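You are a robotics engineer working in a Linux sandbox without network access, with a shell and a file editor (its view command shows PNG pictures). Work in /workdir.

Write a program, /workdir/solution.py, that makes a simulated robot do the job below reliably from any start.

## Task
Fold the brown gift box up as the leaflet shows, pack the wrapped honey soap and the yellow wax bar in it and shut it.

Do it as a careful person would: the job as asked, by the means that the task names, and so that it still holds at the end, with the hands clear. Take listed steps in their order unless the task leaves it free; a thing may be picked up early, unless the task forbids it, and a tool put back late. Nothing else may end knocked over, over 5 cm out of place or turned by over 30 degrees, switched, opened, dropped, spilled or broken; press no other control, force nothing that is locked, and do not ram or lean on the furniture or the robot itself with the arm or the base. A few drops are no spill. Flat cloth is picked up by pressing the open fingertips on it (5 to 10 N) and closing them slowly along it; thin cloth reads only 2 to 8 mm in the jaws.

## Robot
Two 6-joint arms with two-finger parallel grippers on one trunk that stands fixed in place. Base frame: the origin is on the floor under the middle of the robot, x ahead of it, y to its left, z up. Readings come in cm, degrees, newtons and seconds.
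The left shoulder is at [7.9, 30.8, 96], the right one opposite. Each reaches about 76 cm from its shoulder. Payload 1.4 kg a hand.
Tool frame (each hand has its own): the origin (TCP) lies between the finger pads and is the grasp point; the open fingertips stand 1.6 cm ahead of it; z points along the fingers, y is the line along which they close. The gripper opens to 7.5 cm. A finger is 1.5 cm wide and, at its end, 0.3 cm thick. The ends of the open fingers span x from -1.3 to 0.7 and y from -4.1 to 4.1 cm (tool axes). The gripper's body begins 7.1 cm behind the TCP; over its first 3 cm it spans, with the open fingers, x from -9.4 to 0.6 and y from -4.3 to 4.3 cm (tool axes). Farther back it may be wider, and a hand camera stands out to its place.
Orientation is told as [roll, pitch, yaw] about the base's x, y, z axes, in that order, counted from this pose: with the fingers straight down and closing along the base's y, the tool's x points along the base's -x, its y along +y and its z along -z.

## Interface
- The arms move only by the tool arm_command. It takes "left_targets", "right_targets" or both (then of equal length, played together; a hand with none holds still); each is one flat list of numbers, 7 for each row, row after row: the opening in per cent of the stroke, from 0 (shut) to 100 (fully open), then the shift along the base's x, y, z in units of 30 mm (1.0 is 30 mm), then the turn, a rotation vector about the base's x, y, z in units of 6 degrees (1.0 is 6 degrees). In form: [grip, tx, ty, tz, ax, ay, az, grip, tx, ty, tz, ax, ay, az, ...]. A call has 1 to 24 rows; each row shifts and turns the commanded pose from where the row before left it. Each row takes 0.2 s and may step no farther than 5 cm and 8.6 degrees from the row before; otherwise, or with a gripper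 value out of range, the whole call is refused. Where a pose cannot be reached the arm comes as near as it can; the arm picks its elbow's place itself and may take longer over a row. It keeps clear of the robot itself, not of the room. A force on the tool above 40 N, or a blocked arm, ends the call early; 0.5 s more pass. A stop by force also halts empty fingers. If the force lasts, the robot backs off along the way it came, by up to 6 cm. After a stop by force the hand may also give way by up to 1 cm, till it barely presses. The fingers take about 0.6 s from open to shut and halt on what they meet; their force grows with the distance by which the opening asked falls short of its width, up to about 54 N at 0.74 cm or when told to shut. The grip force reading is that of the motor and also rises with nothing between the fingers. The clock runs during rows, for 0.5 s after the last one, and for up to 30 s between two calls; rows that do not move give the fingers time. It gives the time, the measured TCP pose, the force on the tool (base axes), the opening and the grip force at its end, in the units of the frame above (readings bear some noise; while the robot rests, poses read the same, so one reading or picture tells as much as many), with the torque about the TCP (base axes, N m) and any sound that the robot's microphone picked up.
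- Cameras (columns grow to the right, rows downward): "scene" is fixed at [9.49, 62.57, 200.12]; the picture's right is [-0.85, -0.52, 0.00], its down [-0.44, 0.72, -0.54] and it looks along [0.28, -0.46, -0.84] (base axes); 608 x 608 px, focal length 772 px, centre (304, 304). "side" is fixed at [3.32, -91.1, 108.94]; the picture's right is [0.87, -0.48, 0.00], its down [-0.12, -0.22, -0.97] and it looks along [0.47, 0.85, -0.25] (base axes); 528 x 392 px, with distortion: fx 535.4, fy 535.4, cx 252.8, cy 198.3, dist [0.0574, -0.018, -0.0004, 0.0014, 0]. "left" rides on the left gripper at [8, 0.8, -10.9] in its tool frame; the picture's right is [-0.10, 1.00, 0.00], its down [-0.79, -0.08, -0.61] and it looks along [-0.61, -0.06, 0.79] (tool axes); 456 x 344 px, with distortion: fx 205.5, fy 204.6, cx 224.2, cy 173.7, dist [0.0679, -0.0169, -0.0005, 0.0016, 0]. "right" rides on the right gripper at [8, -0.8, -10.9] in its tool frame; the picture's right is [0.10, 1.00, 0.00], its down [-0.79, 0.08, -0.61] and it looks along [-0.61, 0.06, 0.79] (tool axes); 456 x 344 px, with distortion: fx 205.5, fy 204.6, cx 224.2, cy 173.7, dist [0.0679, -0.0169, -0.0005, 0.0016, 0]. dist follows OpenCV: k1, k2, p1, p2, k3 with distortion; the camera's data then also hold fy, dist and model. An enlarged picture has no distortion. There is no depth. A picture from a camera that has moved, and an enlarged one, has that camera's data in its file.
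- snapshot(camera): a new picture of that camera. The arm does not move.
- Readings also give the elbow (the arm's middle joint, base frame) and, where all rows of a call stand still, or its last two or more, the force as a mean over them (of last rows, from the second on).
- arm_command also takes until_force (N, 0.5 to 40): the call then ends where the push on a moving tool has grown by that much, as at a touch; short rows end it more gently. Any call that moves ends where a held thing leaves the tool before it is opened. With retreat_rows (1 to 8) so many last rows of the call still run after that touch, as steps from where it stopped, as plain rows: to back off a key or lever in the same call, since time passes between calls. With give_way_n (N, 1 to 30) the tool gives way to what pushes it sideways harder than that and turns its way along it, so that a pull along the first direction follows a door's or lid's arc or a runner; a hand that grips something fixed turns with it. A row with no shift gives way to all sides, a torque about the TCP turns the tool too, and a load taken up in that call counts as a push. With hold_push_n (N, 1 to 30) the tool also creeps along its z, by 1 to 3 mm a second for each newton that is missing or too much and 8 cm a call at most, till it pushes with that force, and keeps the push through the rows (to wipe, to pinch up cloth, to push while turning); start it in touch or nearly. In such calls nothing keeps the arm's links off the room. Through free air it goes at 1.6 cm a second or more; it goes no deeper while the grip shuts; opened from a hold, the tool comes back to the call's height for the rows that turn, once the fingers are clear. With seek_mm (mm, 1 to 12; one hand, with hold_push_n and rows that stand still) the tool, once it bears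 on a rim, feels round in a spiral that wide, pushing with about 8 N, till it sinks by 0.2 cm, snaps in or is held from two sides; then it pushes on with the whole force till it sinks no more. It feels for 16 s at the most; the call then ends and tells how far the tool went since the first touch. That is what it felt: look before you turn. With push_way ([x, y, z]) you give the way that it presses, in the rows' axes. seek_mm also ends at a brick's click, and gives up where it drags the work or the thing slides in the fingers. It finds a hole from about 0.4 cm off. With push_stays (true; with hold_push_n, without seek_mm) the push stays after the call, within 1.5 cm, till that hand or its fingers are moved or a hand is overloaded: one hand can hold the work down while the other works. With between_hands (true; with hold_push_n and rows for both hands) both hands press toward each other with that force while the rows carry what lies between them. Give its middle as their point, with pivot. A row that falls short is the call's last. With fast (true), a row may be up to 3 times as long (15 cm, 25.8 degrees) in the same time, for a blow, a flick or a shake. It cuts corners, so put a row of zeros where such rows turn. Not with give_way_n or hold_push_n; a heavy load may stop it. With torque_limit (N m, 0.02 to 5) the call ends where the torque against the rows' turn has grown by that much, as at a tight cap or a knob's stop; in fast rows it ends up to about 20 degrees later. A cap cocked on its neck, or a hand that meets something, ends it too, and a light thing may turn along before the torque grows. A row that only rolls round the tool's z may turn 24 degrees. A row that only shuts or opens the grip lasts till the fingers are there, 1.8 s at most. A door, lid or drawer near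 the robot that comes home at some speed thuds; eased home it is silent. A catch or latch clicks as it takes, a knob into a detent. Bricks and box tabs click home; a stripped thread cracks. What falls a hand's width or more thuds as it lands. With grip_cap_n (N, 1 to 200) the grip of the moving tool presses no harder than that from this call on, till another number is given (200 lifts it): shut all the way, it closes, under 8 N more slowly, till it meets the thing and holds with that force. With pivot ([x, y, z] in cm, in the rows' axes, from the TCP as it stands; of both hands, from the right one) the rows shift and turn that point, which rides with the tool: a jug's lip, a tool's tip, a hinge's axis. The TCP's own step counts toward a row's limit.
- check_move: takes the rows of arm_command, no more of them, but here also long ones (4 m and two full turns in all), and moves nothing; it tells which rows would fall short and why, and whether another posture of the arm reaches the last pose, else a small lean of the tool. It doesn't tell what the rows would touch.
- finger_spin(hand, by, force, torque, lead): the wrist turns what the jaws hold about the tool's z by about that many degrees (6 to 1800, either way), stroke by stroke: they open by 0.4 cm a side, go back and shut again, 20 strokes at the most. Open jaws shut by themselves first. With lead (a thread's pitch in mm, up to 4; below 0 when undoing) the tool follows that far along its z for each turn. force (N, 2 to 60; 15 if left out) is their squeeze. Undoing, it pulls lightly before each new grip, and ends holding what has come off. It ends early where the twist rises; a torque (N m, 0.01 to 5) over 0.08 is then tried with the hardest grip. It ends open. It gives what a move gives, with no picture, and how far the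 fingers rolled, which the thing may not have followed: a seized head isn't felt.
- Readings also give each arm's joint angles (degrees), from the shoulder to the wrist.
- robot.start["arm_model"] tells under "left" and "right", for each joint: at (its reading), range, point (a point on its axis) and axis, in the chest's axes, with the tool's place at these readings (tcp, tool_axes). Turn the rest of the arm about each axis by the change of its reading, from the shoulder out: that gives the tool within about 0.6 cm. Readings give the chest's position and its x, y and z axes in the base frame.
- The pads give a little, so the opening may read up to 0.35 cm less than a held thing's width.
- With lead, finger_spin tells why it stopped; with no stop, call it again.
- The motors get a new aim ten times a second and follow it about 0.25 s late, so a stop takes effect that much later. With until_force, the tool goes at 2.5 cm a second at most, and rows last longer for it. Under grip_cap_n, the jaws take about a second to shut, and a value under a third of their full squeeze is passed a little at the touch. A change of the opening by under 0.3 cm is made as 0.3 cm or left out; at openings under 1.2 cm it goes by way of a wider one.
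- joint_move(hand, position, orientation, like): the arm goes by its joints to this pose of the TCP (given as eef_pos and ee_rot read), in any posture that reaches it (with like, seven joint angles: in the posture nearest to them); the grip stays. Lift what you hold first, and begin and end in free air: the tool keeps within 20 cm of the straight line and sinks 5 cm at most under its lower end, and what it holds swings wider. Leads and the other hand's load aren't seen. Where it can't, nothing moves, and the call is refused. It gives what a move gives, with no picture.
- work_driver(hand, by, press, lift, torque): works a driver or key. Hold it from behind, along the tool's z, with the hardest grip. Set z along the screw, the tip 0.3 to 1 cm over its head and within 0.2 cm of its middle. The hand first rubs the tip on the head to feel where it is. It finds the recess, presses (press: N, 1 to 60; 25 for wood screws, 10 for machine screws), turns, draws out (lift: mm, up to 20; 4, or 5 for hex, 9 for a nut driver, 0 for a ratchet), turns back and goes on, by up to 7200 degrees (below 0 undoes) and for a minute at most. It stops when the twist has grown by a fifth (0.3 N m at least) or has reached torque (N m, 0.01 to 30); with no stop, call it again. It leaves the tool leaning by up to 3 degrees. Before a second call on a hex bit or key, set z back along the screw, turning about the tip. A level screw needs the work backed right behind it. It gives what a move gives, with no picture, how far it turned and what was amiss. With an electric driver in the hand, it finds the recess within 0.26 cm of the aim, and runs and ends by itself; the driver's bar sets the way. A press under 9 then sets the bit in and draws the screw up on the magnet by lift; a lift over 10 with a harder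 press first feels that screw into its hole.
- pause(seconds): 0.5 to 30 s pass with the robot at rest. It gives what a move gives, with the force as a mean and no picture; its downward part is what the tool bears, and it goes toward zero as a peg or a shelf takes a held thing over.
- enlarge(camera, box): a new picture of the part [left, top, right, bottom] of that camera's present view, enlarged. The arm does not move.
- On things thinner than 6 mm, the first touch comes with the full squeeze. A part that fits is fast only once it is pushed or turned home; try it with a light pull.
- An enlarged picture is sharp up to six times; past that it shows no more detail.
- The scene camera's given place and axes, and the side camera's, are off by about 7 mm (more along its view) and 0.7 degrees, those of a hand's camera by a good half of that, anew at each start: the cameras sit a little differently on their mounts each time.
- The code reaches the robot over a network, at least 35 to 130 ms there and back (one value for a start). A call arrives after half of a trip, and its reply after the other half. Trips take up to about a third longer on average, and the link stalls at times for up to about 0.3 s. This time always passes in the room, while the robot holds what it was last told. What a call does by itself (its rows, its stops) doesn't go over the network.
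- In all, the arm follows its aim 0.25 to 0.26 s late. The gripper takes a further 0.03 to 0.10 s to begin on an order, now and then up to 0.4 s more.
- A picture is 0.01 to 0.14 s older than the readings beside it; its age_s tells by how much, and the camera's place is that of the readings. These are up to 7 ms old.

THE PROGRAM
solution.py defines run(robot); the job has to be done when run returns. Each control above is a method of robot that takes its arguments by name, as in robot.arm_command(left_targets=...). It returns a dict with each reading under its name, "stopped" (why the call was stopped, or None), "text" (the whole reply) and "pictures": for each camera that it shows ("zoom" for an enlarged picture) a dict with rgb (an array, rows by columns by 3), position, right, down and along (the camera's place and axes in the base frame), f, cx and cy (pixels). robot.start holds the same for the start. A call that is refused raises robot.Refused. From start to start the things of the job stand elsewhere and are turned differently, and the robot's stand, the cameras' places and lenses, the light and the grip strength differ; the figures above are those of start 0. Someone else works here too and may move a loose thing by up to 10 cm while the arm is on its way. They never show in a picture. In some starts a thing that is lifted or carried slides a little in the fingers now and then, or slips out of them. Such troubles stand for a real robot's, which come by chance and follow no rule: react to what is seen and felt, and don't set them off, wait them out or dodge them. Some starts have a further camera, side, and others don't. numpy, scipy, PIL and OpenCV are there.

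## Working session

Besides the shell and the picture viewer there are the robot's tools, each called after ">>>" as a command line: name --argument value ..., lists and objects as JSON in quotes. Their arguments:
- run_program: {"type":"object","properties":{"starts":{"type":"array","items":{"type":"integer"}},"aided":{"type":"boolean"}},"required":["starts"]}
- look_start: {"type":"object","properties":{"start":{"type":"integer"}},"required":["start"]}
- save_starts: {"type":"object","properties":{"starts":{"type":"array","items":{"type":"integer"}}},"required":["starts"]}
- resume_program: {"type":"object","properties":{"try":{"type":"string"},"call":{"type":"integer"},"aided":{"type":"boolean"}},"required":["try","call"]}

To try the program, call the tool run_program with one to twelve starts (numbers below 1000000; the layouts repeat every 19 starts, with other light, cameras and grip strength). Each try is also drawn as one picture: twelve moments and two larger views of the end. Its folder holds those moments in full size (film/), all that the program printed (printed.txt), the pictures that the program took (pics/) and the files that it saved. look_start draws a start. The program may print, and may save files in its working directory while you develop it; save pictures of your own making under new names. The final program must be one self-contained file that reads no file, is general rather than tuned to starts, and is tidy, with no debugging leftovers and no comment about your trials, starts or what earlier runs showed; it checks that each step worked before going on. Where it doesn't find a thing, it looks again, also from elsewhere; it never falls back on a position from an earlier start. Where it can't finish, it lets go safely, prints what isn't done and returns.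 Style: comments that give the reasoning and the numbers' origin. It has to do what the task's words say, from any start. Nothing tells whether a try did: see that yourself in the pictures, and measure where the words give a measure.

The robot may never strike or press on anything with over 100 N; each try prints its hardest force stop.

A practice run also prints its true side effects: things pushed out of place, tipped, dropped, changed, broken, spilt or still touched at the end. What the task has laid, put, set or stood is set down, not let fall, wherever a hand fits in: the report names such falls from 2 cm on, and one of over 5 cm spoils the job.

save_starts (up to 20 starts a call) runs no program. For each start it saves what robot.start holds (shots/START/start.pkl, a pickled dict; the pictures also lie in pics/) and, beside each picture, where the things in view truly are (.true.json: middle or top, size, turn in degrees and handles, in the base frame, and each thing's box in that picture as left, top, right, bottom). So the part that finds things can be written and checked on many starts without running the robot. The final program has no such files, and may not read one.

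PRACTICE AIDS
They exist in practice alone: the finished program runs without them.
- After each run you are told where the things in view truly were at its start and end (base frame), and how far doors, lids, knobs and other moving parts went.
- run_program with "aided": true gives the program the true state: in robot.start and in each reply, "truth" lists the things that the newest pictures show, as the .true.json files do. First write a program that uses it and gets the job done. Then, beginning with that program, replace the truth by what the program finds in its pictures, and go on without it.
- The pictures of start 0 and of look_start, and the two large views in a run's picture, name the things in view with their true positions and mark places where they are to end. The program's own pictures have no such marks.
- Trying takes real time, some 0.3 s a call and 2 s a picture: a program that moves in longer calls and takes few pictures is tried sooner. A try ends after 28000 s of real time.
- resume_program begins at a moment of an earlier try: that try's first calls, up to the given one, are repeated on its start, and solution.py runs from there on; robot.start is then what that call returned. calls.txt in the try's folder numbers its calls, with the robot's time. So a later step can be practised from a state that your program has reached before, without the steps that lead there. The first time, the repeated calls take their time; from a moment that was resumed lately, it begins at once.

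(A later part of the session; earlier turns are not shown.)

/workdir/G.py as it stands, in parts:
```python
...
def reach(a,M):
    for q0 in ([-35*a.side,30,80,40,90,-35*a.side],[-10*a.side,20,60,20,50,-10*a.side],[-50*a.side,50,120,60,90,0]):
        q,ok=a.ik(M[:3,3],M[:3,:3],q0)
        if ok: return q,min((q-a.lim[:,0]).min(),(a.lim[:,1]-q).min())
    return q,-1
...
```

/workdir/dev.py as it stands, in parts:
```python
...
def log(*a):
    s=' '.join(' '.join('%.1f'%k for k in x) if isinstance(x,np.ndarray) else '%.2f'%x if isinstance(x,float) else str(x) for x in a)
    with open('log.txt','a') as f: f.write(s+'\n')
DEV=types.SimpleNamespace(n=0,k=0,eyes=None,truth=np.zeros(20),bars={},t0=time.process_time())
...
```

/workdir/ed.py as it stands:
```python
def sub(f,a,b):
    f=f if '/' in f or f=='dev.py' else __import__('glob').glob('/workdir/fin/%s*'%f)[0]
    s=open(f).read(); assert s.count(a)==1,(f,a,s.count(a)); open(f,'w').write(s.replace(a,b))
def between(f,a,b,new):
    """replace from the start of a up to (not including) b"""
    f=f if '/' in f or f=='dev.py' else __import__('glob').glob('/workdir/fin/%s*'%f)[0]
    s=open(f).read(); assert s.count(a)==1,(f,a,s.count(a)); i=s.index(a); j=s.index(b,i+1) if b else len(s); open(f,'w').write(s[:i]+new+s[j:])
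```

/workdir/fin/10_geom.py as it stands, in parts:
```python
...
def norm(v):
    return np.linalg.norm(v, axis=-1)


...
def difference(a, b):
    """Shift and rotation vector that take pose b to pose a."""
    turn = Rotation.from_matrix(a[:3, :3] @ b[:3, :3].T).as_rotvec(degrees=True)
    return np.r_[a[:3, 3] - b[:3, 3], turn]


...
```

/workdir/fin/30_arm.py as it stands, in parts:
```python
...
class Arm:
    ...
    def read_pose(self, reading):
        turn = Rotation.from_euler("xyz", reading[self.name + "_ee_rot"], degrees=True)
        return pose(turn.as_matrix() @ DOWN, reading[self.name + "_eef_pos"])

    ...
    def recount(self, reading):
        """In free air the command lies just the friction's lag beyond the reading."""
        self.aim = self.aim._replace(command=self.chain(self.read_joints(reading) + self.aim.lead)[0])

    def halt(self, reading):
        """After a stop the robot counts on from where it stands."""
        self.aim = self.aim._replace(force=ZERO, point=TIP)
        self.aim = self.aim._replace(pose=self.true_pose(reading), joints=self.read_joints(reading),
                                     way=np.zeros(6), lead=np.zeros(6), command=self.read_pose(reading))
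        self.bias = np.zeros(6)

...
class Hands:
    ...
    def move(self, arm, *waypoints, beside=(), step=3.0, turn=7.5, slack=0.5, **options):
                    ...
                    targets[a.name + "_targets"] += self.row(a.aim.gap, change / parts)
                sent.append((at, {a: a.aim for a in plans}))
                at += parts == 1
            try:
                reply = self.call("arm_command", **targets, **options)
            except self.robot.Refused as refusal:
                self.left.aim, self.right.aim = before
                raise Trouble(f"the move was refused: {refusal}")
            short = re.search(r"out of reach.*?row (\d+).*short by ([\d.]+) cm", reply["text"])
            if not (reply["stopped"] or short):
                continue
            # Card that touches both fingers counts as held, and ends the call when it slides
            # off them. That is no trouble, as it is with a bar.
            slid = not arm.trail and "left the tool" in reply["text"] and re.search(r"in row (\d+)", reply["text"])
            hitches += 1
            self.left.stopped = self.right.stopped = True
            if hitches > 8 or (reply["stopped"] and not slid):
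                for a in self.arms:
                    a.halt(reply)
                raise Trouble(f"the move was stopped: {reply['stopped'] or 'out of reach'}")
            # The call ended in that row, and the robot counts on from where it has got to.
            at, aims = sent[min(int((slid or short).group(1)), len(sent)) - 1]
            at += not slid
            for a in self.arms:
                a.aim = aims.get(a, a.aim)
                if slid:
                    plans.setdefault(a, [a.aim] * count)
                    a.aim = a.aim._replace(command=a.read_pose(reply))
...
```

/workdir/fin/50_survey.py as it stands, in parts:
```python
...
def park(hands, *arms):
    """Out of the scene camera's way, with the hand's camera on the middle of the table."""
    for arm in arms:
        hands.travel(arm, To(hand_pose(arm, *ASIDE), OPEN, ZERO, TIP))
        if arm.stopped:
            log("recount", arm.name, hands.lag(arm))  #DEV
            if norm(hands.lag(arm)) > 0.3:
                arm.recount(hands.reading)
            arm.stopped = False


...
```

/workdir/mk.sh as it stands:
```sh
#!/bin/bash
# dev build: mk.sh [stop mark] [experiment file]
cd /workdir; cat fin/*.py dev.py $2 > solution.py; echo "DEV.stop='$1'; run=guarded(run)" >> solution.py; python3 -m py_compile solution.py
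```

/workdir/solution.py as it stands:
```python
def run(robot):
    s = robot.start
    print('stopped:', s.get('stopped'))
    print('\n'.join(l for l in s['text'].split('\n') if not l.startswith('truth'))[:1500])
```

>>> resume_program --try "114_start344" --call 428

```text
start 344: the program ran to its end; ended at 784 s after 0 calls; force stops 0; side effects: gate box front is still touched; gate box flap is still touched; picture: runs/117_start344/film.png
truly, at the start (base frame, cm): brown gift box middle [37.4, -2.8, 74.1], turned -103.0 degrees; wrapped honey soap middle [39.5, 24.8, 75.0], turned -9.0 degrees; brown gift box inside top [37.8, -2.9, 74.3], turned -103.0 degrees; yellow wax bar middle [48.8, -34.9, 74.8], turned 13.0 degrees; brown gift box left front ear middle [31.7, 10.2, 74.1], turned to -0.0 degrees (shut 90.0, open 0.0); brown gift box right inner wall middle [33.2, -21.7, 74.1], turned to 0.0 degrees (shut 90.0, open 0.0); brown gift box right wall top middle [33.9, -18.4, 74.1], turned to 0.0 degrees (shut 90.0, open 0.0); brown gift box left outer wall middle [40.2, 9.4, 74.1], turned to -0.0 degrees (shut 90.0, open 0.0); brown gift box right outer wall middle [34.7, -15.0, 74.1], turned to -0.0 degrees (shut 90.0, open 0.0); brown gift box left wall top middle [40.9, 12.8, 74.1], turned to 0.0 degrees (shut 90.0, open 0.0); brown gift box right back ear middle [43.1, -15.7, 74.1], turned to 0.0 degrees (shut 90.0, open 0.0); brown gift box left inner wall middle [41.7, 16.2, 74.1], turned to 0.0 degrees (shut 90.0, open 0.0); brown gift box front wall middle [29.1, -0.9, 74.1], turned to 0.0 degrees (shut 90.0, open 0.0); brown gift box right front ear middle [26.7, -12.0, 74.1], turned to -0.0 degrees (shut 90.0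, open 0.0); brown gift box left back ear middle [48.1, 6.5, 74.1], turned to 0.0 degrees (shut 90.0, open 0.0); brown gift box right lid wing middle [51.7, -16.8, 74.1], turned to 0.0 degrees (shut 90.0, open 0.0)
truly, at the end (base frame, cm): brown gift box middle [39.1, 0.0, 74.2], turned -90.0 degrees; wrapped honey soap middle [40.7, 39.1, 75.0], turned 0.0 degrees; brown gift box inside top [39.5, 0.0, 74.3], turned -90.0 degrees; yellow wax bar middle [41.1, -38.3, 74.8], turned 0.0 degrees; brown gift box left front ear middle [36.1, 8.9, 77.2], turned to 90.2 degrees (shut 90.0, open 0.0); brown gift box left inner wall middle [39.1, 8.3, 77.6], turned to 102.5 degrees (shut 90.0, open 0.0); brown gift box left outer wall middle [39.1, 9.3, 77.3], turned to 90.4 degrees (shut 90.0, open 0.0); brown gift box left wall top middle [39.1, 8.9, 80.6], turned to 70.7 degrees (shut 90.0, open 0.0); brown gift box front wall middle [33.8, 0.0, 77.3], turned to 90.3 degrees (shut 90.0, open 0.0); brown gift box left back ear middle [42.3, 8.9, 77.2], turned to 90.2 degrees (shut 90.0, open 0.0); brown gift box right inner wall middle [39.1, -8.7, 77.5], turned to 98.3 degrees (shut 90.0, open 0.0); brown gift box right wall top middle [39.1, -9.1, 80.5], turned to 81.0 degrees (shut 90.0, open 0.0); brown gift box right outer wall middle [39.1, -9.4, 77.3], turned to 89.6 degrees (shut 90.0, open 0.0); brown gift box right back ear middle [42.3, -9.1, 77.2], turned to 89.5 degrees (shut 90.0, open 0.0); brown gift box back wall middle [44.6, 0.0, 77.3], turned to 88.2 degrees (shut 90.0, open 0.0); brown gift box left lid wing middle [45.0, 10.5, 85.7], turned to 0.1 degrees (shut 90.0, open 0.0)
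truly, parts that move: brown gift box left front ear turns from 90 (shut) to 0 (open) degrees: -0 at the start, -0 to 90.2 on the way, 90.2 at the end; brown gift box right inner wall turns from 90 (shut) to 0 (open) degrees: 0 at the start, 0 to 98.3 on the way, 98.3 at the end; brown gift box right wall top turns from 90 (shut) to 0 (open) degrees: 0 at the start, 0 to 81 on the way, 81 at the end; brown gift box left outer wall turns from 90 (shut) to 0 (open) degrees: -0 at the start, -0 to 90.4 on the way, 90.4 at the end; brown gift box right outer wall turns from 90 (shut) to 0 (open) degrees: -0 at the start, -0 to 89.6 on the way, 89.6 at the end; brown gift box left wall top turns from 90 (shut) to 0 (open) degrees: 0 at the start, 0 to 99 on the way, 70.7 at the end; brown gift box right back ear turns from 90 (shut) to 0 (open) degrees: 0 at the start, 0 to 89.5 on the way, 89.5 at the end; brown gift box left inner wall turns from 90 (shut) to 0 (open) degrees: 0 at the start, 0 to 102.5 on the way, 102.5 at the end
stopped: None
t: 783.5
left_eef_pos: [36.06, 7.26, 77.86]
left_ee_rot: [-4.1, -21.3, 2.5]
left_contact_force: [2.6, -0.4, 5.6]
left_torque: [-0.12, 0.18, 0.02]
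left_gripper_width: 1.64
left_grip_force: 6.4
left_joint angles: [37.6, 28.6, 0.0, 118.4, 13.9, 100.3, 37.6]
left_elbow: [17.6, 21.1, 119.19]
right_eef_pos: [33.73, -4.47, 78.96]
right_ee_rot: [-0.8, -24.4, 91.8]
right_contact_force: [2.1, 0.9, 12.5]
right_torque: [0.0, 0.07, -0.09]
right_gripper_width: 0.23
right_grip_force: 55.5
right_joint angles: [39.4, 28.0, 0.0, 116.0, 19.8, 71.4, -49.5]
right_elbow: [17.09, -20.9, 119.3]
left joints allow a turn about the tool's z of: [20.0, -80.0]
chest position: [-0.03, 0.0, 96.0]
chest axes: [[1.0, 0.0, 0.0002], [0.0, 1.0, 0.0], [-0.0002, 0.0, 1.0]]
```

>>> resume_program --try "114_start344" --call 429

```text
start 344: the program ran to its end; ended at 785 s after 0 calls; force stops 0; side effects: gate box front is still touched; gate box left side is still touched; gate box left inner is still touched; picture: runs/118_start344/film.png
truly, at the start (base frame, cm): brown gift box middle [37.4, -2.8, 74.1], turned -103.0 degrees; wrapped honey soap middle [39.5, 24.8, 75.0], turned -9.0 degrees; brown gift box inside top [37.8, -2.9, 74.3], turned -103.0 degrees; yellow wax bar middle [48.8, -34.9, 74.8], turned 13.0 degrees; brown gift box left front ear middle [31.7, 10.2, 74.1], turned to -0.0 degrees (shut 90.0, open 0.0); brown gift box right inner wall middle [33.2, -21.7, 74.1], turned to 0.0 degrees (shut 90.0, open 0.0); brown gift box right wall top middle [33.9, -18.4, 74.1], turned to 0.0 degrees (shut 90.0, open 0.0); brown gift box left outer wall middle [40.2, 9.4, 74.1], turned to -0.0 degrees (shut 90.0, open 0.0); brown gift box right outer wall middle [34.7, -15.0, 74.1], turned to -0.0 degrees (shut 90.0, open 0.0); brown gift box left wall top middle [40.9, 12.8, 74.1], turned to 0.0 degrees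 (shut 90.0, open 0.0); brown gift box right back ear middle [43.1, -15.7, 74.1], turned to 0.0 degrees (shut 90.0, open 0.0); brown gift box left inner wall middle [41.7, 16.2, 74.1], turned to 0.0 degrees (shut 90.0, open 0.0); brown gift box front wall middle [29.1, -0.9, 74.1], turned to 0.0 degrees (shut 90.0, open 0.0); brown gift box right front ear middle [26.7, -12.0, 74.1], turned to -0.0 degrees (shut 90.0, open 0.0); brown gift box left back ear middle [48.1, 6.5, 74.1], turned to 0.0 degrees (shut 90.0, open 0.0); brown gift box right lid wing middle [51.7, -16.8, 74.1], turned to 0.0 degrees (shut 90.0, open 0.0)
truly, at the end (base frame, cm): brown gift box middle [39.4, 0.1, 74.2], turned -90.0 degrees; wrapped honey soap middle [40.7, 39.1, 75.0], turned 0.0 degrees; yellow wax bar middle [41.1, -38.3, 74.8], turned 0.0 degrees; brown gift box left outer wall middle [39.4, 9.4, 77.5], turned to 89.7 degrees (shut 90.0, open 0.0); brown gift box left inner wall middle [39.4, 8.8, 77.6], turned to 99.6 degrees (shut 90.0, open 0.0); brown gift box left wall top middle [39.4, 9.1, 80.7], turned to 80.8 degrees (shut 90.0, open 0.0); brown gift box front wall middle [34.0, 0.1, 77.4], turned to 89.5 degrees (shut 90.0, open 0.0); brown gift box left back ear middle [42.6, 9.1, 77.4], turned to 89.5 degrees (shut 90.0, open 0.0); brown gift box right inner wall middle [39.5, -8.5, 77.5], turned to 98.3 degrees (shut 90.0, open 0.0); brown gift box right wall top middle [39.5, -9.0, 80.5], turned to 81.0 degrees (shut 90.0, open 0.0); brown gift box right outer wall middle [39.5, -9.3, 77.3], turned to 89.6 degrees (shut 90.0, open 0.0); brown gift box back wall middle [45.0, 0.1, 77.4], turned to 88.1 degrees (shut 90.0, open 0.0); brown gift box left lid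 wing middle [45.2, 10.6, 85.9], turned to 0.1 degrees (shut 90.0, open 0.0); brown gift box lid middle [45.2, 0.0, 85.8], turned to 0.2 degrees (shut 90.0, open 0.0); brown gift box right lid wing middle [45.2, -10.5, 85.7], turned to 1.1 degrees (shut 90.0, open 0.0); brown gift box tuck flap middle [44.9, 0.0, 93.8], turned to 11.4 degrees (shut 90.0, open 0.0)
truly, parts that move: brown gift box left front ear turns from 90 (shut) to 0 (open) degrees: -0 at the start, -0 to -0 on the way, -0 at the end; brown gift box right inner wall turns from 90 (shut) to 0 (open) degrees: 0 at the start, 0 to 98.3 on the way, 98.3 at the end; brown gift box right wall top turns from 90 (shut) to 0 (open) degrees: 0 at the start, 0 to 81 on the way, 81 at the end; brown gift box left outer wall turns from 90 (shut) to 0 (open) degrees: -0 at the start, -0 to 89.7 on the way, 89.7 at the end; brown gift box right outer wall turns from 90 (shut) to 0 (open) degrees: -0 at the start, -0 to 89.6 on the way, 89.6 at the end; brown gift box left wall top turns from 90 (shut) to 0 (open) degrees: 0 at the start, 0 to 80.8 on the way, 80.8 at the end; brown gift box right back ear turns from 90 (shut) to 0 (open) degrees: 0 at the start, 0 to 0 on the way, 0 at the end; brown gift box left inner wall turns from 90 (shut) to 0 (open) degrees: 0 at the start, 0 to 99.6 on the way, 99.6 at the end
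stopped: None
t: 785.1
left_eef_pos: [36.03, 7.71, 77.81]
left_ee_rot: [-2.9, -21.4, 2.4]
left_contact_force: [1.1, -0.2, -0.3]
left_mean force: [0.22, -0.39, 0.03]
left_torque: [0.13, -0.03, -0.03]
left_gripper_width: 0.86
left_grip_force: 54.7
left_joint angles: [37.5, 28.5, 0.0, 118.5, 14.4, 101.3, 37.5]
left_elbow: [17.61, 21.11, 119.22]
right_eef_pos: [34.09, -4.19, 79.22]
right_ee_rot: [-1.7, -25.1, 91.9]
right_contact_force: [0.4, -0.1, -0.4]
right_mean force: [0.72, 0.02, 0.35]
right_torque: [-0.04, 0.02, 0.07]
right_gripper_width: 0.23
right_grip_force: 54.9
right_joint angles: [39.4, 27.7, 0.0, 116.0, 19.0, 71.4, -49.3]
right_elbow: [17.0, -20.99, 119.39]
left joints allow a turn about the tool's z of: [0.0, -80.0]
chest position: [-0.01, 0.0, 96.0]
chest axes: [[1.0, 0.0, 0.0], [0.0, 1.0, 0.0], [0.0, 0.0, 1.0]]
heard: click, click
```

```bash
cd /workdir && python - <<'E'
from ed import *
sub('30','''            short = re.search(r"out of reach.*?row''','''            for a in self.arms:
                a.notice_slack(reply)
            short = re.search(r"out of reach.*?row''')
sub('30','''    def halt(self, reading):
        """After a stop''','''    def notice_slack(self, reading):
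        """The force is read from the motors. If it is gone though the command should lie far beyond
        the tool, the robot has dropped that command and counts on from where it stands."""
        here = self.read_pose(reading)
        if (norm(self.aim.force) > 10 and norm(reading[self.name + "_contact_force"]) < 4
                and norm(difference(self.aim.command, here)[:3]) > 2):
            log("SLACK", self.name, reading["stopped"])  #DEV
            self.aim, self.stopped = self.aim._replace(command=here), True

    def halt(self, reading):
        """After a stop''')
sub('50','''        if arm.stopped:
            log("recount", arm.name, hands.lag(arm))  #DEV
            if norm(hands.lag(arm)) > 0.3:
                arm.recount(hands.reading)
            arm.stopped = False
''','''        # Friction leaves the hand up to 0.7 cm short; more than that is an error in the count.
        if norm(hands.lag(arm)) > (0.3 if arm.stopped else 0.9):
            log("recount", arm.name, arm.stopped, hands.lag(arm))  #DEV
            arm.recount(hands.reading)
        arm.stopped = False
''')
E
cat st.sh; sed -i 's/recount/recount\\|SLACK/' st.sh; cat st.sh; ./mk.sh
```

```text
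#!/bin/bash
# st.sh [run]: per start: retries, mishaps, last mark
n=${1:-$(ls -d /workdir/runs/* | tail -1 | sed 's/.*runs\///; s/_.*//')}; for d in /workdir/runs/${n}_*; do echo "== $(basename $d) $(grep MARK $d/log.txt | tail -1)"; grep -E '^STEP .* [1-9]$|MISHAP|GAVE UP|>>|recount|Error|PEEK end' $d/log.txt | grep -v 'heard: *a* *click' | sed '/^PEEK/s/ [RL]\(frea\|baea\|ou\)=\(89\|90\|91\)//g; /^PEEK/s/ [RL]\(to=8[1-4]\|in=9[5-8]\)//g' | cut -c1-${W:-170}; done
#!/bin/bash
# st.sh [run]: per start: retries, mishaps, last mark
n=${1:-$(ls -d /workdir/runs/* | tail -1 | sed 's/.*runs\///; s/_.*//')}; for d in /workdir/runs/${n}_*; do echo "== $(basename $d) $(grep MARK $d/log.txt | tail -1)"; grep -E '^STEP .* [1-9]$|MISHAP|GAVE UP|>>|recount\|SLACK|Error|PEEK end' $d/log.txt | grep -v 'heard: *a* *click' | sed '/^PEEK/s/ [RL]\(frea\|baea\|ou\)=\(89\|90\|91\)//g; /^PEEK/s/ [RL]\(to=8[1-4]\|in=9[5-8]\)//g' | cut -c1-${W:-170}; done
```

```bash
cd /workdir && sed -i 's/recount\\|SLACK/recount|SLACK/' st.sh
```

```text
(no output)
```

>>> run_program --starts '[344,356,357,358,359,360,361,362,363,364]' --aided true

```text
start 344: the program ran to its end; ended at 1088 s after 656 calls; force stops 0; side effects: none; picture: runs/119_start344/film.png
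truly, at the start (base frame, cm): brown gift box middle [37.4, -2.8, 74.1], turned -103.0 degrees; wrapped honey soap middle [39.5, 24.8, 75.0], turned -9.0 degrees; brown gift box inside top [37.8, -2.9, 74.3], turned -103.0 degrees; yellow wax bar middle [48.8, -34.9, 74.8], turned 13.0 degrees; brown gift box left front ear middle [31.7, 10.2, 74.1], turned to -0.0 degrees (shut 90.0, open 0.0); brown gift box right inner wall middle [33.2, -21.7, 74.1], turned to 0.0 degrees (shut 90.0, open 0.0); brown gift box right wall top middle [33.9, -18.4, 74.1], turned to 0.0 degrees (shut 90.0, open 0.0); brown gift box left outer wall middle [40.2, 9.4, 74.1], turned to -0.0 degrees (shut 90.0, open 0.0); brown gift box right outer wall middle [34.7, -15.0, 74.1], turned to -0.0 degrees (shut 90.0, open 0.0); brown gift box left wall top middle [40.9, 12.8, 74.1], turned to 0.0 degrees (shut 90.0, open 0.0); brown gift box right back ear middle [43.1, -15.7, 74.1], turned to 0.0 degrees (shut 90.0, open 0.0); brown gift box left inner wall middle [41.7, 16.2, 74.1], turned to 0.0 degrees (shut 90.0, open 0.0); brown gift box front wall middle [29.1, -0.9, 74.1], turned to 0.0 degrees (shut 90.0, open 0.0); brown gift box right front ear middle [26.7, -12.0, 74.1], turned to -0.0 degrees (shut 90.0, open 0.0); brown gift box left back ear middle [48.1, 6.5, 74.1], turned to 0.0 degrees (shut 90.0, open 0.0); brown gift box right lid wing middle [51.7, -16.8, 74.1], turned to 0.0 degrees (shut 90.0, open 0.0)
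truly, at the end (base frame, cm): brown gift box middle [38.5, 0.4, 74.1], turned -88.0 degrees; wrapped honey soap middle [39.4, 3.1, 75.3], turned 1.0 degrees; brown gift box inside top [38.9, 0.5, 74.3], turned -88.0 degrees; yellow wax bar middle [39.5, -2.9, 75.1], turned -1.0 degrees; brown gift box left wall top middle [38.3, 9.5, 80.5], turned to 81.4 degrees (shut 90.0, open 0.0); brown gift box right wall top middle [38.8, -8.6, 80.5], turned to 83.5 degrees (shut 90.0, open 0.0); brown gift box right outer wall middle [38.8, -8.9, 77.3], turned to 89.6 degrees (shut 90.0, open 0.0); brown gift box left outer wall middle [38.3, 9.8, 77.3], turned to 89.6 degrees (shut 90.0, open 0.0); brown gift box right front ear middle [35.7, -8.6, 77.2], turned to 89.5 degrees (shut 90.0, open 0.0); brown gift box left front ear middle [35.2, 9.4, 77.2], turned to 89.5 degrees (shut 90.0, open 0.0); brown gift box left inner wall middle [38.3, 9.1, 77.5], turned to 97.9 degrees (shut 90.0, open 0.0); brown gift box right inner wall middle [38.7, -8.2, 77.4], turned to 95.8 degrees (shut 90.0, open 0.0); brown gift box left back ear middle [41.2, 9.5, 77.1], turned to 89.5 degrees (shut 90.0, open 0.0); brown gift box right back ear middle [41.7, -8.5, 77.1], turned to 89.5 degrees (shut 90.0, open 0.0); brown gift box left lid wing middle [38.4, 8.2, 77.9], turned to 101.9 degrees (shut 90.0, open 0.0); brown gift box right lid wing middle [38.8, -7.2, 78.0], turned to 103.0 degrees (shut 90.0, open 0.0)
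truly, parts that move: brown gift box left front ear turns from 90 (shut) to 0 (open) degrees: -0 at the start, -8.2 to 147.4 on the way, 89.5 at the end; brown gift box right inner wall turns from 90 (shut) to 0 (open) degrees: 0 at the start, -0.1 to 108 on the way, 95.8 at the end; brown gift box right wall top turns from 90 (shut) to 0 (open) degrees: 0 at the start, -0.2 to 99.3 on the way, 83.5 at the end; brown gift box left outer wall turns from 90 (shut) to 0 (open) degrees: -0 at the start, -0 to 90.4 on the way, 89.6 at the end; brown gift box right outer wall turns from 90 (shut) to 0 (open) degrees: -0 at the start, -0 to 90.4 on the way, 89.6 at the end; brown gift box left wall top turns from 90 (shut) to 0 (open) degrees: 0 at the start, 0 to 99.2 on the way, 81.4 at the end; brown gift box right back ear turns from 90 (shut) to 0 (open) degrees: 0 at the start, -22.5 to 142.8 on the way, 89.5 at the end; brown gift box left inner wall turns from 90 (shut) to 0 (open) degrees: 0 at the start, 0 to 109.3 on the way, 97.9 at the end
The box is folded, packed and shut.

start 356: the program ran to its end; ended at 1107 s after 667 calls; force stops 0; side effects: none; picture: runs/119_start356/film.png
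truly, at the start (base frame, cm): brown gift box middle [45.1, 11.7, 74.1], turned 143.0 degrees; wrapped honey soap middle [39.2, 34.0, 75.0], turned -14.0 degrees; brown gift box inside top [44.9, 11.4, 74.3], turned 143.0 degrees; yellow wax bar middle [34.3, -22.4, 74.8], turned 87.0 degrees; brown gift box right wall top middle [32.4, 21.4, 74.1], turned to 0.0 degrees (shut 90.0, open 0.0); brown gift box right outer wall middle [35.2, 19.3, 74.1], turned to -0.0 degrees (shut 90.0, open 0.0); brown gift box tuck flap middle [30.0, -8.2, 74.1], turned to -0.0 degrees (shut 90.0, open 0.0); brown gift box right inner wall middle [29.7, 23.5, 74.1], turned to 0.0 degrees (shut 90.0, open 0.0); brown gift box right front ear middle [41.2, 25.3, 74.1], turned to -0.0 degrees (shut 90.0, open 0.0); brown gift box lid middle [34.9, -1.8, 74.1], turned to -0.0 degrees (shut 90.0, open 0.0); brown gift box right lid wing middle [26.5, 4.6, 74.1], turned to 0.0 degrees (shut 90.0, open 0.0); brown gift box right back ear middle [31.0, 11.9, 74.1], turned to 0.0 degrees (shut 90.0, open 0.0); brown gift box back wall middle [39.9, 4.9, 74.1], turned to -0.0 degrees (shut 90.0, open 0.0); brown gift box left lid wing middle [43.2, -8.2, 74.1], turned to 0.0 degrees (shut 90.0, open 0.0); brown gift box front wall middle [50.3, 18.5, 74.1], turned to 0.0 degrees (shut 90.0, open 0.0); brown gift box left back ear middle [49.1, -1.9, 74.1], turned to 0.0 degrees (shut 90.0, open 0.0)
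truly, at the end (base frame, cm): brown gift box middle [37.7, 0.1, 74.1], turned -91.0 degrees; wrapped honey soap middle [38.3, 2.7, 75.3], turned -2.0 degrees; brown gift box inside top [38.1, 0.1, 74.3], turned -91.0 degrees; yellow wax bar middle [38.4, -3.5, 75.1], turned 0.0 degrees; brown gift box right wall top middle [37.6, -8.9, 80.5], turned to 81.7 degrees (shut 90.0, open 0.0); brown gift box left wall top middle [37.8, 9.1, 80.5], turned to 82.5 degrees (shut 90.0, open 0.0); brown gift box right outer wall middle [37.5, -9.3, 77.3], turned to 89.6 degrees (shut 90.0, open 0.0); brown gift box left outer wall middle [37.8, 9.4, 77.3], turned to 89.6 degrees (shut 90.0, open 0.0); brown gift box right front ear middle [34.5, -8.9, 77.2], turned to 89.5 degrees (shut 90.0, open 0.0); brown gift box left front ear middle [34.7, 9.1, 77.2], turned to 89.5 degrees (shut 90.0, open 0.0); brown gift box right inner wall middle [37.6, -8.5, 77.5], turned to 97.6 degrees (shut 90.0, open 0.0); brown gift box right back ear middle [40.5, -9.0, 77.1], turned to 89.5 degrees (shut 90.0, open 0.0); brown gift box left inner wall middle [37.8, 8.7, 77.4], turned to 96.8 degrees (shut 90.0, open 0.0); brown gift box right lid wing middle [37.7, -7.7, 77.9], turned to 100.0 degrees (shut 90.0, open 0.0); brown gift box left back ear middle [40.8, 9.1, 77.1], turned to 89.5 degrees (shut 90.0, open 0.0); brown gift box left lid wing middle [37.9, 7.8, 77.9], turned to 101.8 degrees (shut 90.0, open 0.0)
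truly, parts that move: brown gift box right wall top turns from 90 (shut) to 0 (open) degrees: 0 at the start, 0 to 98.7 on the way, 81.7 at the end; brown gift box right outer wall turns from 90 (shut) to 0 (open) degrees: -0 at the start, -0 to 90.4 on the way, 89.6 at the end; brown gift box tuck flap turns from 90 (shut) to 0 (open) degrees: -0 at the start, -0 to 115.3 on the way, 88.2 at the end; brown gift box right inner wall turns from 90 (shut) to 0 (open) degrees: 0 at the start, 0 to 111.7 on the way, 97.6 at the end; brown gift box right front ear turns from 90 (shut) to 0 (open) degrees: -0 at the start, -6.7 to 147.7 on the way, 89.5 at the end; brown gift box lid turns from 90 (shut) to 0 (open) degrees: -0 at the start, -5.1 to 91.3 on the way, 91.3 at the end; brown gift box right lid wing turns from 90 (shut) to 0 (open) degrees: 0 at the start, 0 to 166.8 on the way, 100 at the end; brown gift box right back ear turns from 90 (shut) to 0 (open) degrees: 0 at the start, -22.2 to 140.7 on the way, 89.5 at the end
The box is folded, packed and shut.

start 357: the program ran to its end; ended at 1117 s after 643 calls; force stops 0; side effects: none; picture: runs/119_start357/film.png
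truly, at the start (base frame, cm): brown gift box middle [33.4, -0.6, 74.1], turned -14.0 degrees; wrapped honey soap middle [45.7, 46.3, 75.0], turned 114.0 degrees; brown gift box inside top [33.5, -0.2, 74.3], turned -14.0 degrees; yellow wax bar middle [31.9, -22.1, 74.8], turned -24.0 degrees; brown gift box front wall middle [31.4, -8.9, 74.1], turned to 0.0 degrees (shut 90.0, open 0.0); brown gift box tuck flap middle [39.2, 23.7, 74.1], turned to -0.0 degrees (shut 90.0, open 0.0); brown gift box lid middle [37.3, 15.9, 74.1], turned to -0.0 degrees (shut 90.0, open 0.0); brown gift box left lid wing middle [27.1, 18.3, 74.1], turned to 0.0 degrees (shut 90.0, open 0.0); brown gift box right front ear middle [42.5, -11.4, 74.1], turned to -0.0 degrees (shut 90.0, open 0.0); brown gift box left front ear middle [20.3, -6.1, 74.1], turned to -0.0 degrees (shut 90.0, open 0.0); brown gift box back wall middle [35.4, 7.7, 74.1], turned to -0.0 degrees (shut 90.0, open 0.0); brown gift box left back ear middle [24.3, 10.2, 74.1], turned to 0.0 degrees (shut 90.0, open 0.0); brown gift box right outer wall middle [45.5, -3.5, 74.1], turned to -0.0 degrees (shut 90.0, open 0.0); brown gift box right lid wing middle [47.6, 13.4, 74.1], turned to 0.0 degrees (shut 90.0, open 0.0); brown gift box left outer wall middle [21.2, 2.3, 74.1], turned to -0.0 degrees (shut 90.0, open 0.0); brown gift box right wall top middle [48.9, -4.3, 74.1], turned to 0.0 degrees (shut 90.0, open 0.0)
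truly, at the end (base frame, cm): brown gift box middle [37.4, 0.8, 74.1], turned -91.0 degrees; wrapped honey soap middle [38.1, 3.9, 75.3], turned 179.0 degrees; brown gift box inside top [37.8, 0.8, 74.3], turned -91.0 degrees; yellow wax bar middle [37.8, -2.3, 75.1], turned -1.0 degrees; brown gift box left wall top middle [37.5, 9.8, 80.5], turned to 83.7 degrees (shut 90.0, open 0.0); brown gift box right wall top middle [37.2, -8.2, 80.5], turned to 82.0 degrees (shut 90.0, open 0.0); brown gift box left outer wall middle [37.5, 10.1, 77.3], turned to 89.6 degrees (shut 90.0, open 0.0); brown gift box left front ear middle [34.5, 9.8, 77.2], turned to 89.5 degrees (shut 90.0, open 0.0); brown gift box right outer wall middle [37.2, -8.6, 77.3], turned to 89.6 degrees (shut 90.0, open 0.0); brown gift box left inner wall middle [37.5, 9.4, 77.4], turned to 95.6 degrees (shut 90.0, open 0.0); brown gift box right front ear middle [34.2, -8.2, 77.2], turned to 89.5 degrees (shut 90.0, open 0.0); brown gift box left back ear middle [40.5, 9.7, 77.1], turned to 89.5 degrees (shut 90.0, open 0.0); brown gift box right inner wall middle [37.2, -7.9, 77.4], turned to 97.3 degrees (shut 90.0, open 0.0); brown gift box left lid wing middle [37.6, 8.5, 77.9], turned to 101.0 degrees (shut 90.0, open 0.0); brown gift box right back ear middle [40.2, -8.3, 77.1], turned to 89.5 degrees (shut 90.0, open 0.0); brown gift box right lid wing middle [37.3, -6.9, 78.0], turned to 102.9 degrees (shut 90.0, open 0.0)
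truly, parts that move: brown gift box front wall turns from 90 (shut) to 0 (open) degrees: 0 at the start, 0 to 140.1 on the way, 89.2 at the end; brown gift box tuck flap turns from 90 (shut) to 0 (open) degrees: -0 at the start, -0 to 115.2 on the way, 88.2 at the end; brown gift box lid turns from 90 (shut) to 0 (open) degrees: -0 at the start, -7.5 to 91.3 on the way, 91.3 at the end; brown gift box left lid wing turns from 90 (shut) to 0 (open) degrees: 0 at the start, 0 to 168.4 on the way, 101 at the end; brown gift box right front ear turns from 90 (shut) to 0 (open) degrees: -0 at the start, -10.8 to 149.1 on the way, 89.5 at the end; brown gift box left front ear turns from 90 (shut) to 0 (open) degrees: -0 at the start, -10.8 to 149 on the way, 89.5 at the end; brown gift box back wall turns from 90 (shut) to 0 (open) degrees: -0 at the start, -0 to 144.4 on the way, 91.2 at the end; brown gift box left back ear turns from 90 (shut) to 0 (open) degrees: 0 at the start, -22.1 to 138.3 on the way, 89.5 at the end
The box is folded, packed and shut.

start 358: the program ran to its end; ended at 491 s after 453 calls; force stops 1, the hardest at 40 N; side effects: none; picture: runs/119_start358/film.png
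truly, at the start (base frame, cm): brown gift box middle [42.6, -4.9, 74.1], turned -51.0 degrees; wrapped honey soap middle [24.4, 34.5, 75.0], turned -150.0 degrees; brown gift box inside top [42.9, -4.6, 74.3], turned -51.0 degrees; yellow wax bar middle [35.3, -30.1, 74.8], turned 12.0 degrees; brown gift box left inner wall middle [30.4, 10.2, 74.1], turned to 0.0 degrees (shut 90.0, open 0.0); brown gift box left wall top middle [32.6, 7.6, 74.1], turned to 0.0 degrees (shut 90.0, open 0.0); brown gift box left outer wall middle [34.8, 4.9, 74.1], turned to -0.0 degrees (shut 90.0, open 0.0); brown gift box right front ear middle [43.2, -19.0, 74.1], turned to -0.0 degrees (shut 90.0, open 0.0); brown gift box front wall middle [36.0, -10.2, 74.1], turned to 0.0 degrees (shut 90.0, open 0.0); brown gift box left back ear middle [42.0, 9.2, 74.1], turned to 0.0 degrees (shut 90.0, open 0.0); brown gift box left front ear middle [28.9, -1.3, 74.1], turned to -0.0 degrees (shut 90.0, open 0.0); brown gift box right outer wall middle [50.4, -14.6, 74.1], turned to -0.0 degrees (shut 90.0, open 0.0); brown gift box right wall top middle [52.6, -17.3, 74.1], turned to 0.0 degrees (shut 90.0, open 0.0); brown gift box left lid wing middle [49.2, 13.9, 74.1], turned to 0.0 degrees (shut 90.0, open 0.0); brown gift box right inner wall middle [54.8, -20.0, 74.1], turned to 0.0 degrees (shut 90.0, open 0.0); brown gift box back wall middle [49.3, 0.5, 74.1], turned to -0.0 degrees (shut 90.0, open 0.0)
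truly, at the end (base frame, cm): brown gift box middle [35.2, -0.3, 74.2], turned -3.0 degrees; wrapped honey soap middle [41.6, 38.5, 75.0], turned -179.0 degrees; brown gift box inside top [35.2, 0.1, 74.3], turned -3.0 degrees; yellow wax bar middle [40.9, -38.8, 74.8], turned -1.0 degrees; brown gift box tuck flap middle [36.5, 24.7, 74.1], turned to -0.0 degrees (shut 90.0, open 0.0); brown gift box lid middle [36.1, 16.7, 74.1], turned to -0.0 degrees (shut 90.0, open 0.0); brown gift box left lid wing middle [25.6, 17.2, 74.2], turned to 0.2 degrees (shut 90.0, open 0.0); brown gift box right lid wing middle [46.6, 16.1, 74.2], turned to 0.2 degrees (shut 90.0, open 0.0); brown gift box front wall middle [34.7, -8.8, 74.2], turned to 0.0 degrees (shut 90.0, open 0.0); brown gift box back wall middle [35.6, 8.3, 74.2], turned to -0.0 degrees (shut 90.0, open 0.0); brown gift box right front ear middle [46.1, -9.3, 74.1], turned to -0.0 degrees (shut 90.0, open 0.0); brown gift box left back ear middle [24.3, 8.7, 74.2], turned to 0.2 degrees (shut 90.0, open 0.0); brown gift box left front ear middle [23.4, -8.1, 74.2], turned to 0.2 degrees (shut 90.0, open 0.0); brown gift box right back ear middle [47.0, 7.5, 74.2], turned to 0.1 degrees (shut 90.0, open 0.0); brown gift box right outer wall middle [47.7, -0.9, 74.2], turned to 0.0 degrees (shut 90.0, open 0.0); brown gift box left outer wall middle [22.7, 0.4, 74.2], turned to 0.0 degrees (shut 90.0, open 0.0)
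truly, parts that move: brown gift box left inner wall turns from 90 (shut) to 0 (open) degrees: 0 at the start, 0 to 0 on the way, 0 at the end; brown gift box left wall top turns from 90 (shut) to 0 (open) degrees: 0 at the start, 0 to 0 on the way, 0 at the end; brown gift box left outer wall turns from 90 (shut) to 0 (open) degrees: -0 at the start, -0 to -0 on the way, 0 at the end; brown gift box right front ear turns from 90 (shut) to 0 (open) degrees: -0 at the start, -0 to -0 on the way, -0 at the end; brown gift box front wall turns from 90 (shut) to 0 (open) degrees: 0 at the start, 0 to 0 on the way, 0 at the end; brown gift box left back ear turns from 90 (shut) to 0 (open) degrees: 0 at the start, 0 to 0.2 on the way, 0.2 at the end; brown gift box left front ear turns from 90 (shut) to 0 (open) degrees: -0 at the start, -0 to 0.2 on the way, 0.2 at the end; brown gift box right outer wall turns from 90 (shut) to 0 (open) degrees: -0 at the start, -0 to -0 on the way, 0 at the end
Trying to lay the blank out: the box is not to be seen as expected.
Trying to lay the blank out: the right hand cannot reach [ 71. -25.  84.].
Trying to lay the blank out: the move was stopped: stopped in row 5 (right hand): the force on the tool passed its limit at 40 N (the readings are from after the stop); the commanded pose is now the measured one.
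Trying to lay the blank out: the right hand cannot reach [ 55. -27.  97.].
Trying to lay the blank out: the right hand cannot reach [ 72. -23.  84.].
Trying to lay the blank out: the right hand cannot reach [ 71. -23.  84.].
Trying to lay the blank out: the right hand cannot reach [ 71. -23.  84.].
Not done: could not lay the blank out; the steps after that were left undone.

start 359: the program ran to its end; ended at 1131 s after 652 calls; force stops 0; side effects: none; picture: runs/119_start359/film.png
truly, at the start (base frame, cm): brown gift box middle [42.2, -5.4, 74.1], turned -156.0 degrees; wrapped honey soap middle [45.5, 31.0, 75.0], turned 53.0 degrees; brown gift box inside top [42.4, -5.7, 74.3], turned -156.0 degrees; yellow wax bar middle [37.3, -38.2, 74.8], turned -165.0 degrees; brown gift box front wall middle [38.7, 2.4, 74.1], turned to 0.0 degrees (shut 90.0, open 0.0); brown gift box right back ear middle [35.3, -17.7, 74.1], turned to 0.0 degrees (shut 90.0, open 0.0); brown gift box right front ear middle [28.4, -2.4, 74.1], turned to -0.0 degrees (shut 90.0, open 0.0); brown gift box right lid wing middle [39.6, -25.2, 74.1], turned to 0.0 degrees (shut 90.0, open 0.0); brown gift box right outer wall middle [30.8, -10.5, 74.1], turned to -0.0 degrees (shut 90.0, open 0.0); brown gift box right wall top middle [27.7, -12.0, 74.1], turned to -0.0 degrees (shut 90.0, open 0.0); brown gift box right inner wall middle [24.5, -13.4, 74.1], turned to -0.0 degrees (shut 90.0, open 0.0); brown gift box back wall middle [45.8, -13.2, 74.1], turned to -0.0 degrees (shut 90.0, open 0.0); brown gift box left front ear middle [49.1, 7.0, 74.1], turned to -0.0 degrees (shut 90.0, open 0.0); brown gift box lid middle [49.2, -20.8, 74.1], turned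 to -0.0 degrees (shut 90.0, open 0.0); brown gift box tuck flap middle [52.5, -28.1, 74.1], turned to -0.0 degrees (shut 90.0, open 0.0); brown gift box left outer wall middle [53.6, -0.2, 74.1], turned to -0.0 degrees (shut 90.0, open 0.0)
truly, at the end (base frame, cm): brown gift box middle [36.8, 0.6, 74.1], turned -89.0 degrees; wrapped honey soap middle [37.6, 3.2, 75.3], turned 0.0 degrees; brown gift box inside top [37.2, 0.7, 74.3], turned -89.0 degrees; yellow wax bar middle [37.7, -2.8, 75.1], turned -178.0 degrees; brown gift box left wall top middle [36.7, 9.7, 80.5], turned to 81.4 degrees (shut 90.0, open 0.0); brown gift box right wall top middle [37.0, -8.4, 80.5], turned to 81.4 degrees (shut 90.0, open 0.0); brown gift box left outer wall middle [36.7, 10.0, 77.3], turned to 89.6 degrees (shut 90.0, open 0.0); brown gift box left front ear middle [33.6, 9.6, 77.2], turned to 89.5 degrees (shut 90.0, open 0.0); brown gift box left inner wall middle [36.7, 9.3, 77.5], turned to 97.9 degrees (shut 90.0, open 0.0); brown gift box left back ear middle [39.6, 9.7, 77.1], turned to 89.5 degrees (shut 90.0, open 0.0); brown gift box left lid wing middle [36.8, 8.3, 78.0], turned to 103.1 degrees (shut 90.0, open 0.0); brown gift box right outer wall middle [37.0, -8.7, 77.3], turned to 89.6 degrees (shut 90.0, open 0.0); brown gift box right front ear middle [33.9, -8.4, 77.2], turned to 89.5 degrees (shut 90.0, open 0.0); brown gift box right inner wall middle [37.0, -8.0, 77.5], turned to 97.9 degrees (shut 90.0, open 0.0); brown gift box right back ear middle [39.9, -8.3, 77.1], turned to 89.5 degrees (shut 90.0, open 0.0); brown gift box right lid wing middle [37.1, -7.1, 77.9], turned to 101.9 degrees (shut 90.0, open 0.0)
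truly, parts that move: brown gift box front wall turns from 90 (shut) to 0 (open) degrees: 0 at the start, 0 to 138.2 on the way, 89.2 at the end; brown gift box right back ear turns from 90 (shut) to 0 (open) degrees: 0 at the start, -23.3 to 141.8 on the way, 89.5 at the end; brown gift box right front ear turns from 90 (shut) to 0 (open) degrees: -0 at the start, -6.7 to 147.9 on the way, 89.5 at the end; brown gift box right lid wing turns from 90 (shut) to 0 (open) degrees: 0 at the start, 0 to 170.9 on the way, 101.9 at the end; brown gift box right outer wall turns from 90 (shut) to 0 (open) degrees: -0 at the start, -0.5 to 90.4 on the way, 89.6 at the end; brown gift box right wall top turns from 90 (shut) to 0 (open) degrees: -0 at the start, -0.1 to 99.2 on the way, 81.4 at the end; brown gift box right inner wall turns from 90 (shut) to 0 (open) degrees: -0 at the start, -0 to 111.1 on the way, 97.9 at the end; brown gift box back wall turns from 90 (shut) to 0 (open) degrees: -0 at the start, -0.1 to 144.8 on the way, 91.2 at the end
The box is folded, packed and shut.

start 360: the program ran to its end; ended at 1117 s after 674 calls; force stops 0; side effects: none; picture: runs/119_start360/film.png
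truly, at the start (base frame, cm): brown gift box middle [31.5, 3.9, 74.1], turned -142.0 degrees; wrapped honey soap middle [26.1, 34.9, 75.0], turned -174.0 degrees; brown gift box inside top [31.7, 3.6, 74.3], turned -142.0 degrees; yellow wax bar middle [26.7, -25.9, 74.8], turned 35.0 degrees; brown gift box left front ear middle [35.4, 17.5, 74.1], turned to -0.0 degrees (shut 90.0, open 0.0); brown gift box right outer wall middle [21.6, -3.7, 74.1], turned to -0.0 degrees (shut 90.0, open 0.0); brown gift box right back ear middle [27.6, -9.7, 74.1], turned to 0.0 degrees (shut 90.0, open 0.0); brown gift box right wall top middle [18.8, -5.9, 74.1], turned to 0.0 degrees (shut 90.0, open 0.0); brown gift box back wall middle [36.7, -2.9, 74.1], turned to -0.0 degrees (shut 90.0, open 0.0); brown gift box right inner wall middle [16.1, -8.0, 74.1], turned to 0.0 degrees (shut 90.0, open 0.0); brown gift box right front ear middle [17.3, 3.6, 74.1], turned to -0.0 degrees (shut 90.0, open 0.0); brown gift box front wall middle [26.3, 10.6, 74.1], turned to 0.0 degrees (shut 90.0, open 0.0); brown gift box right lid wing middle [33.5, -16.0, 74.1], turned to 0.0 degrees (shut 90.0, open 0.0); brown gift box left outer wall middle [41.4, 11.5, 74.1], turned to -0.0 degrees (shut 90.0, open 0.0); brown gift box left wall top middle [44.1, 13.6, 74.1], turned to 0.0 degrees (shut 90.0, open 0.0); brown gift box left inner wall middle [46.9, 15.7, 74.1], turned to 0.0 degrees (shut 90.0, open 0.0)
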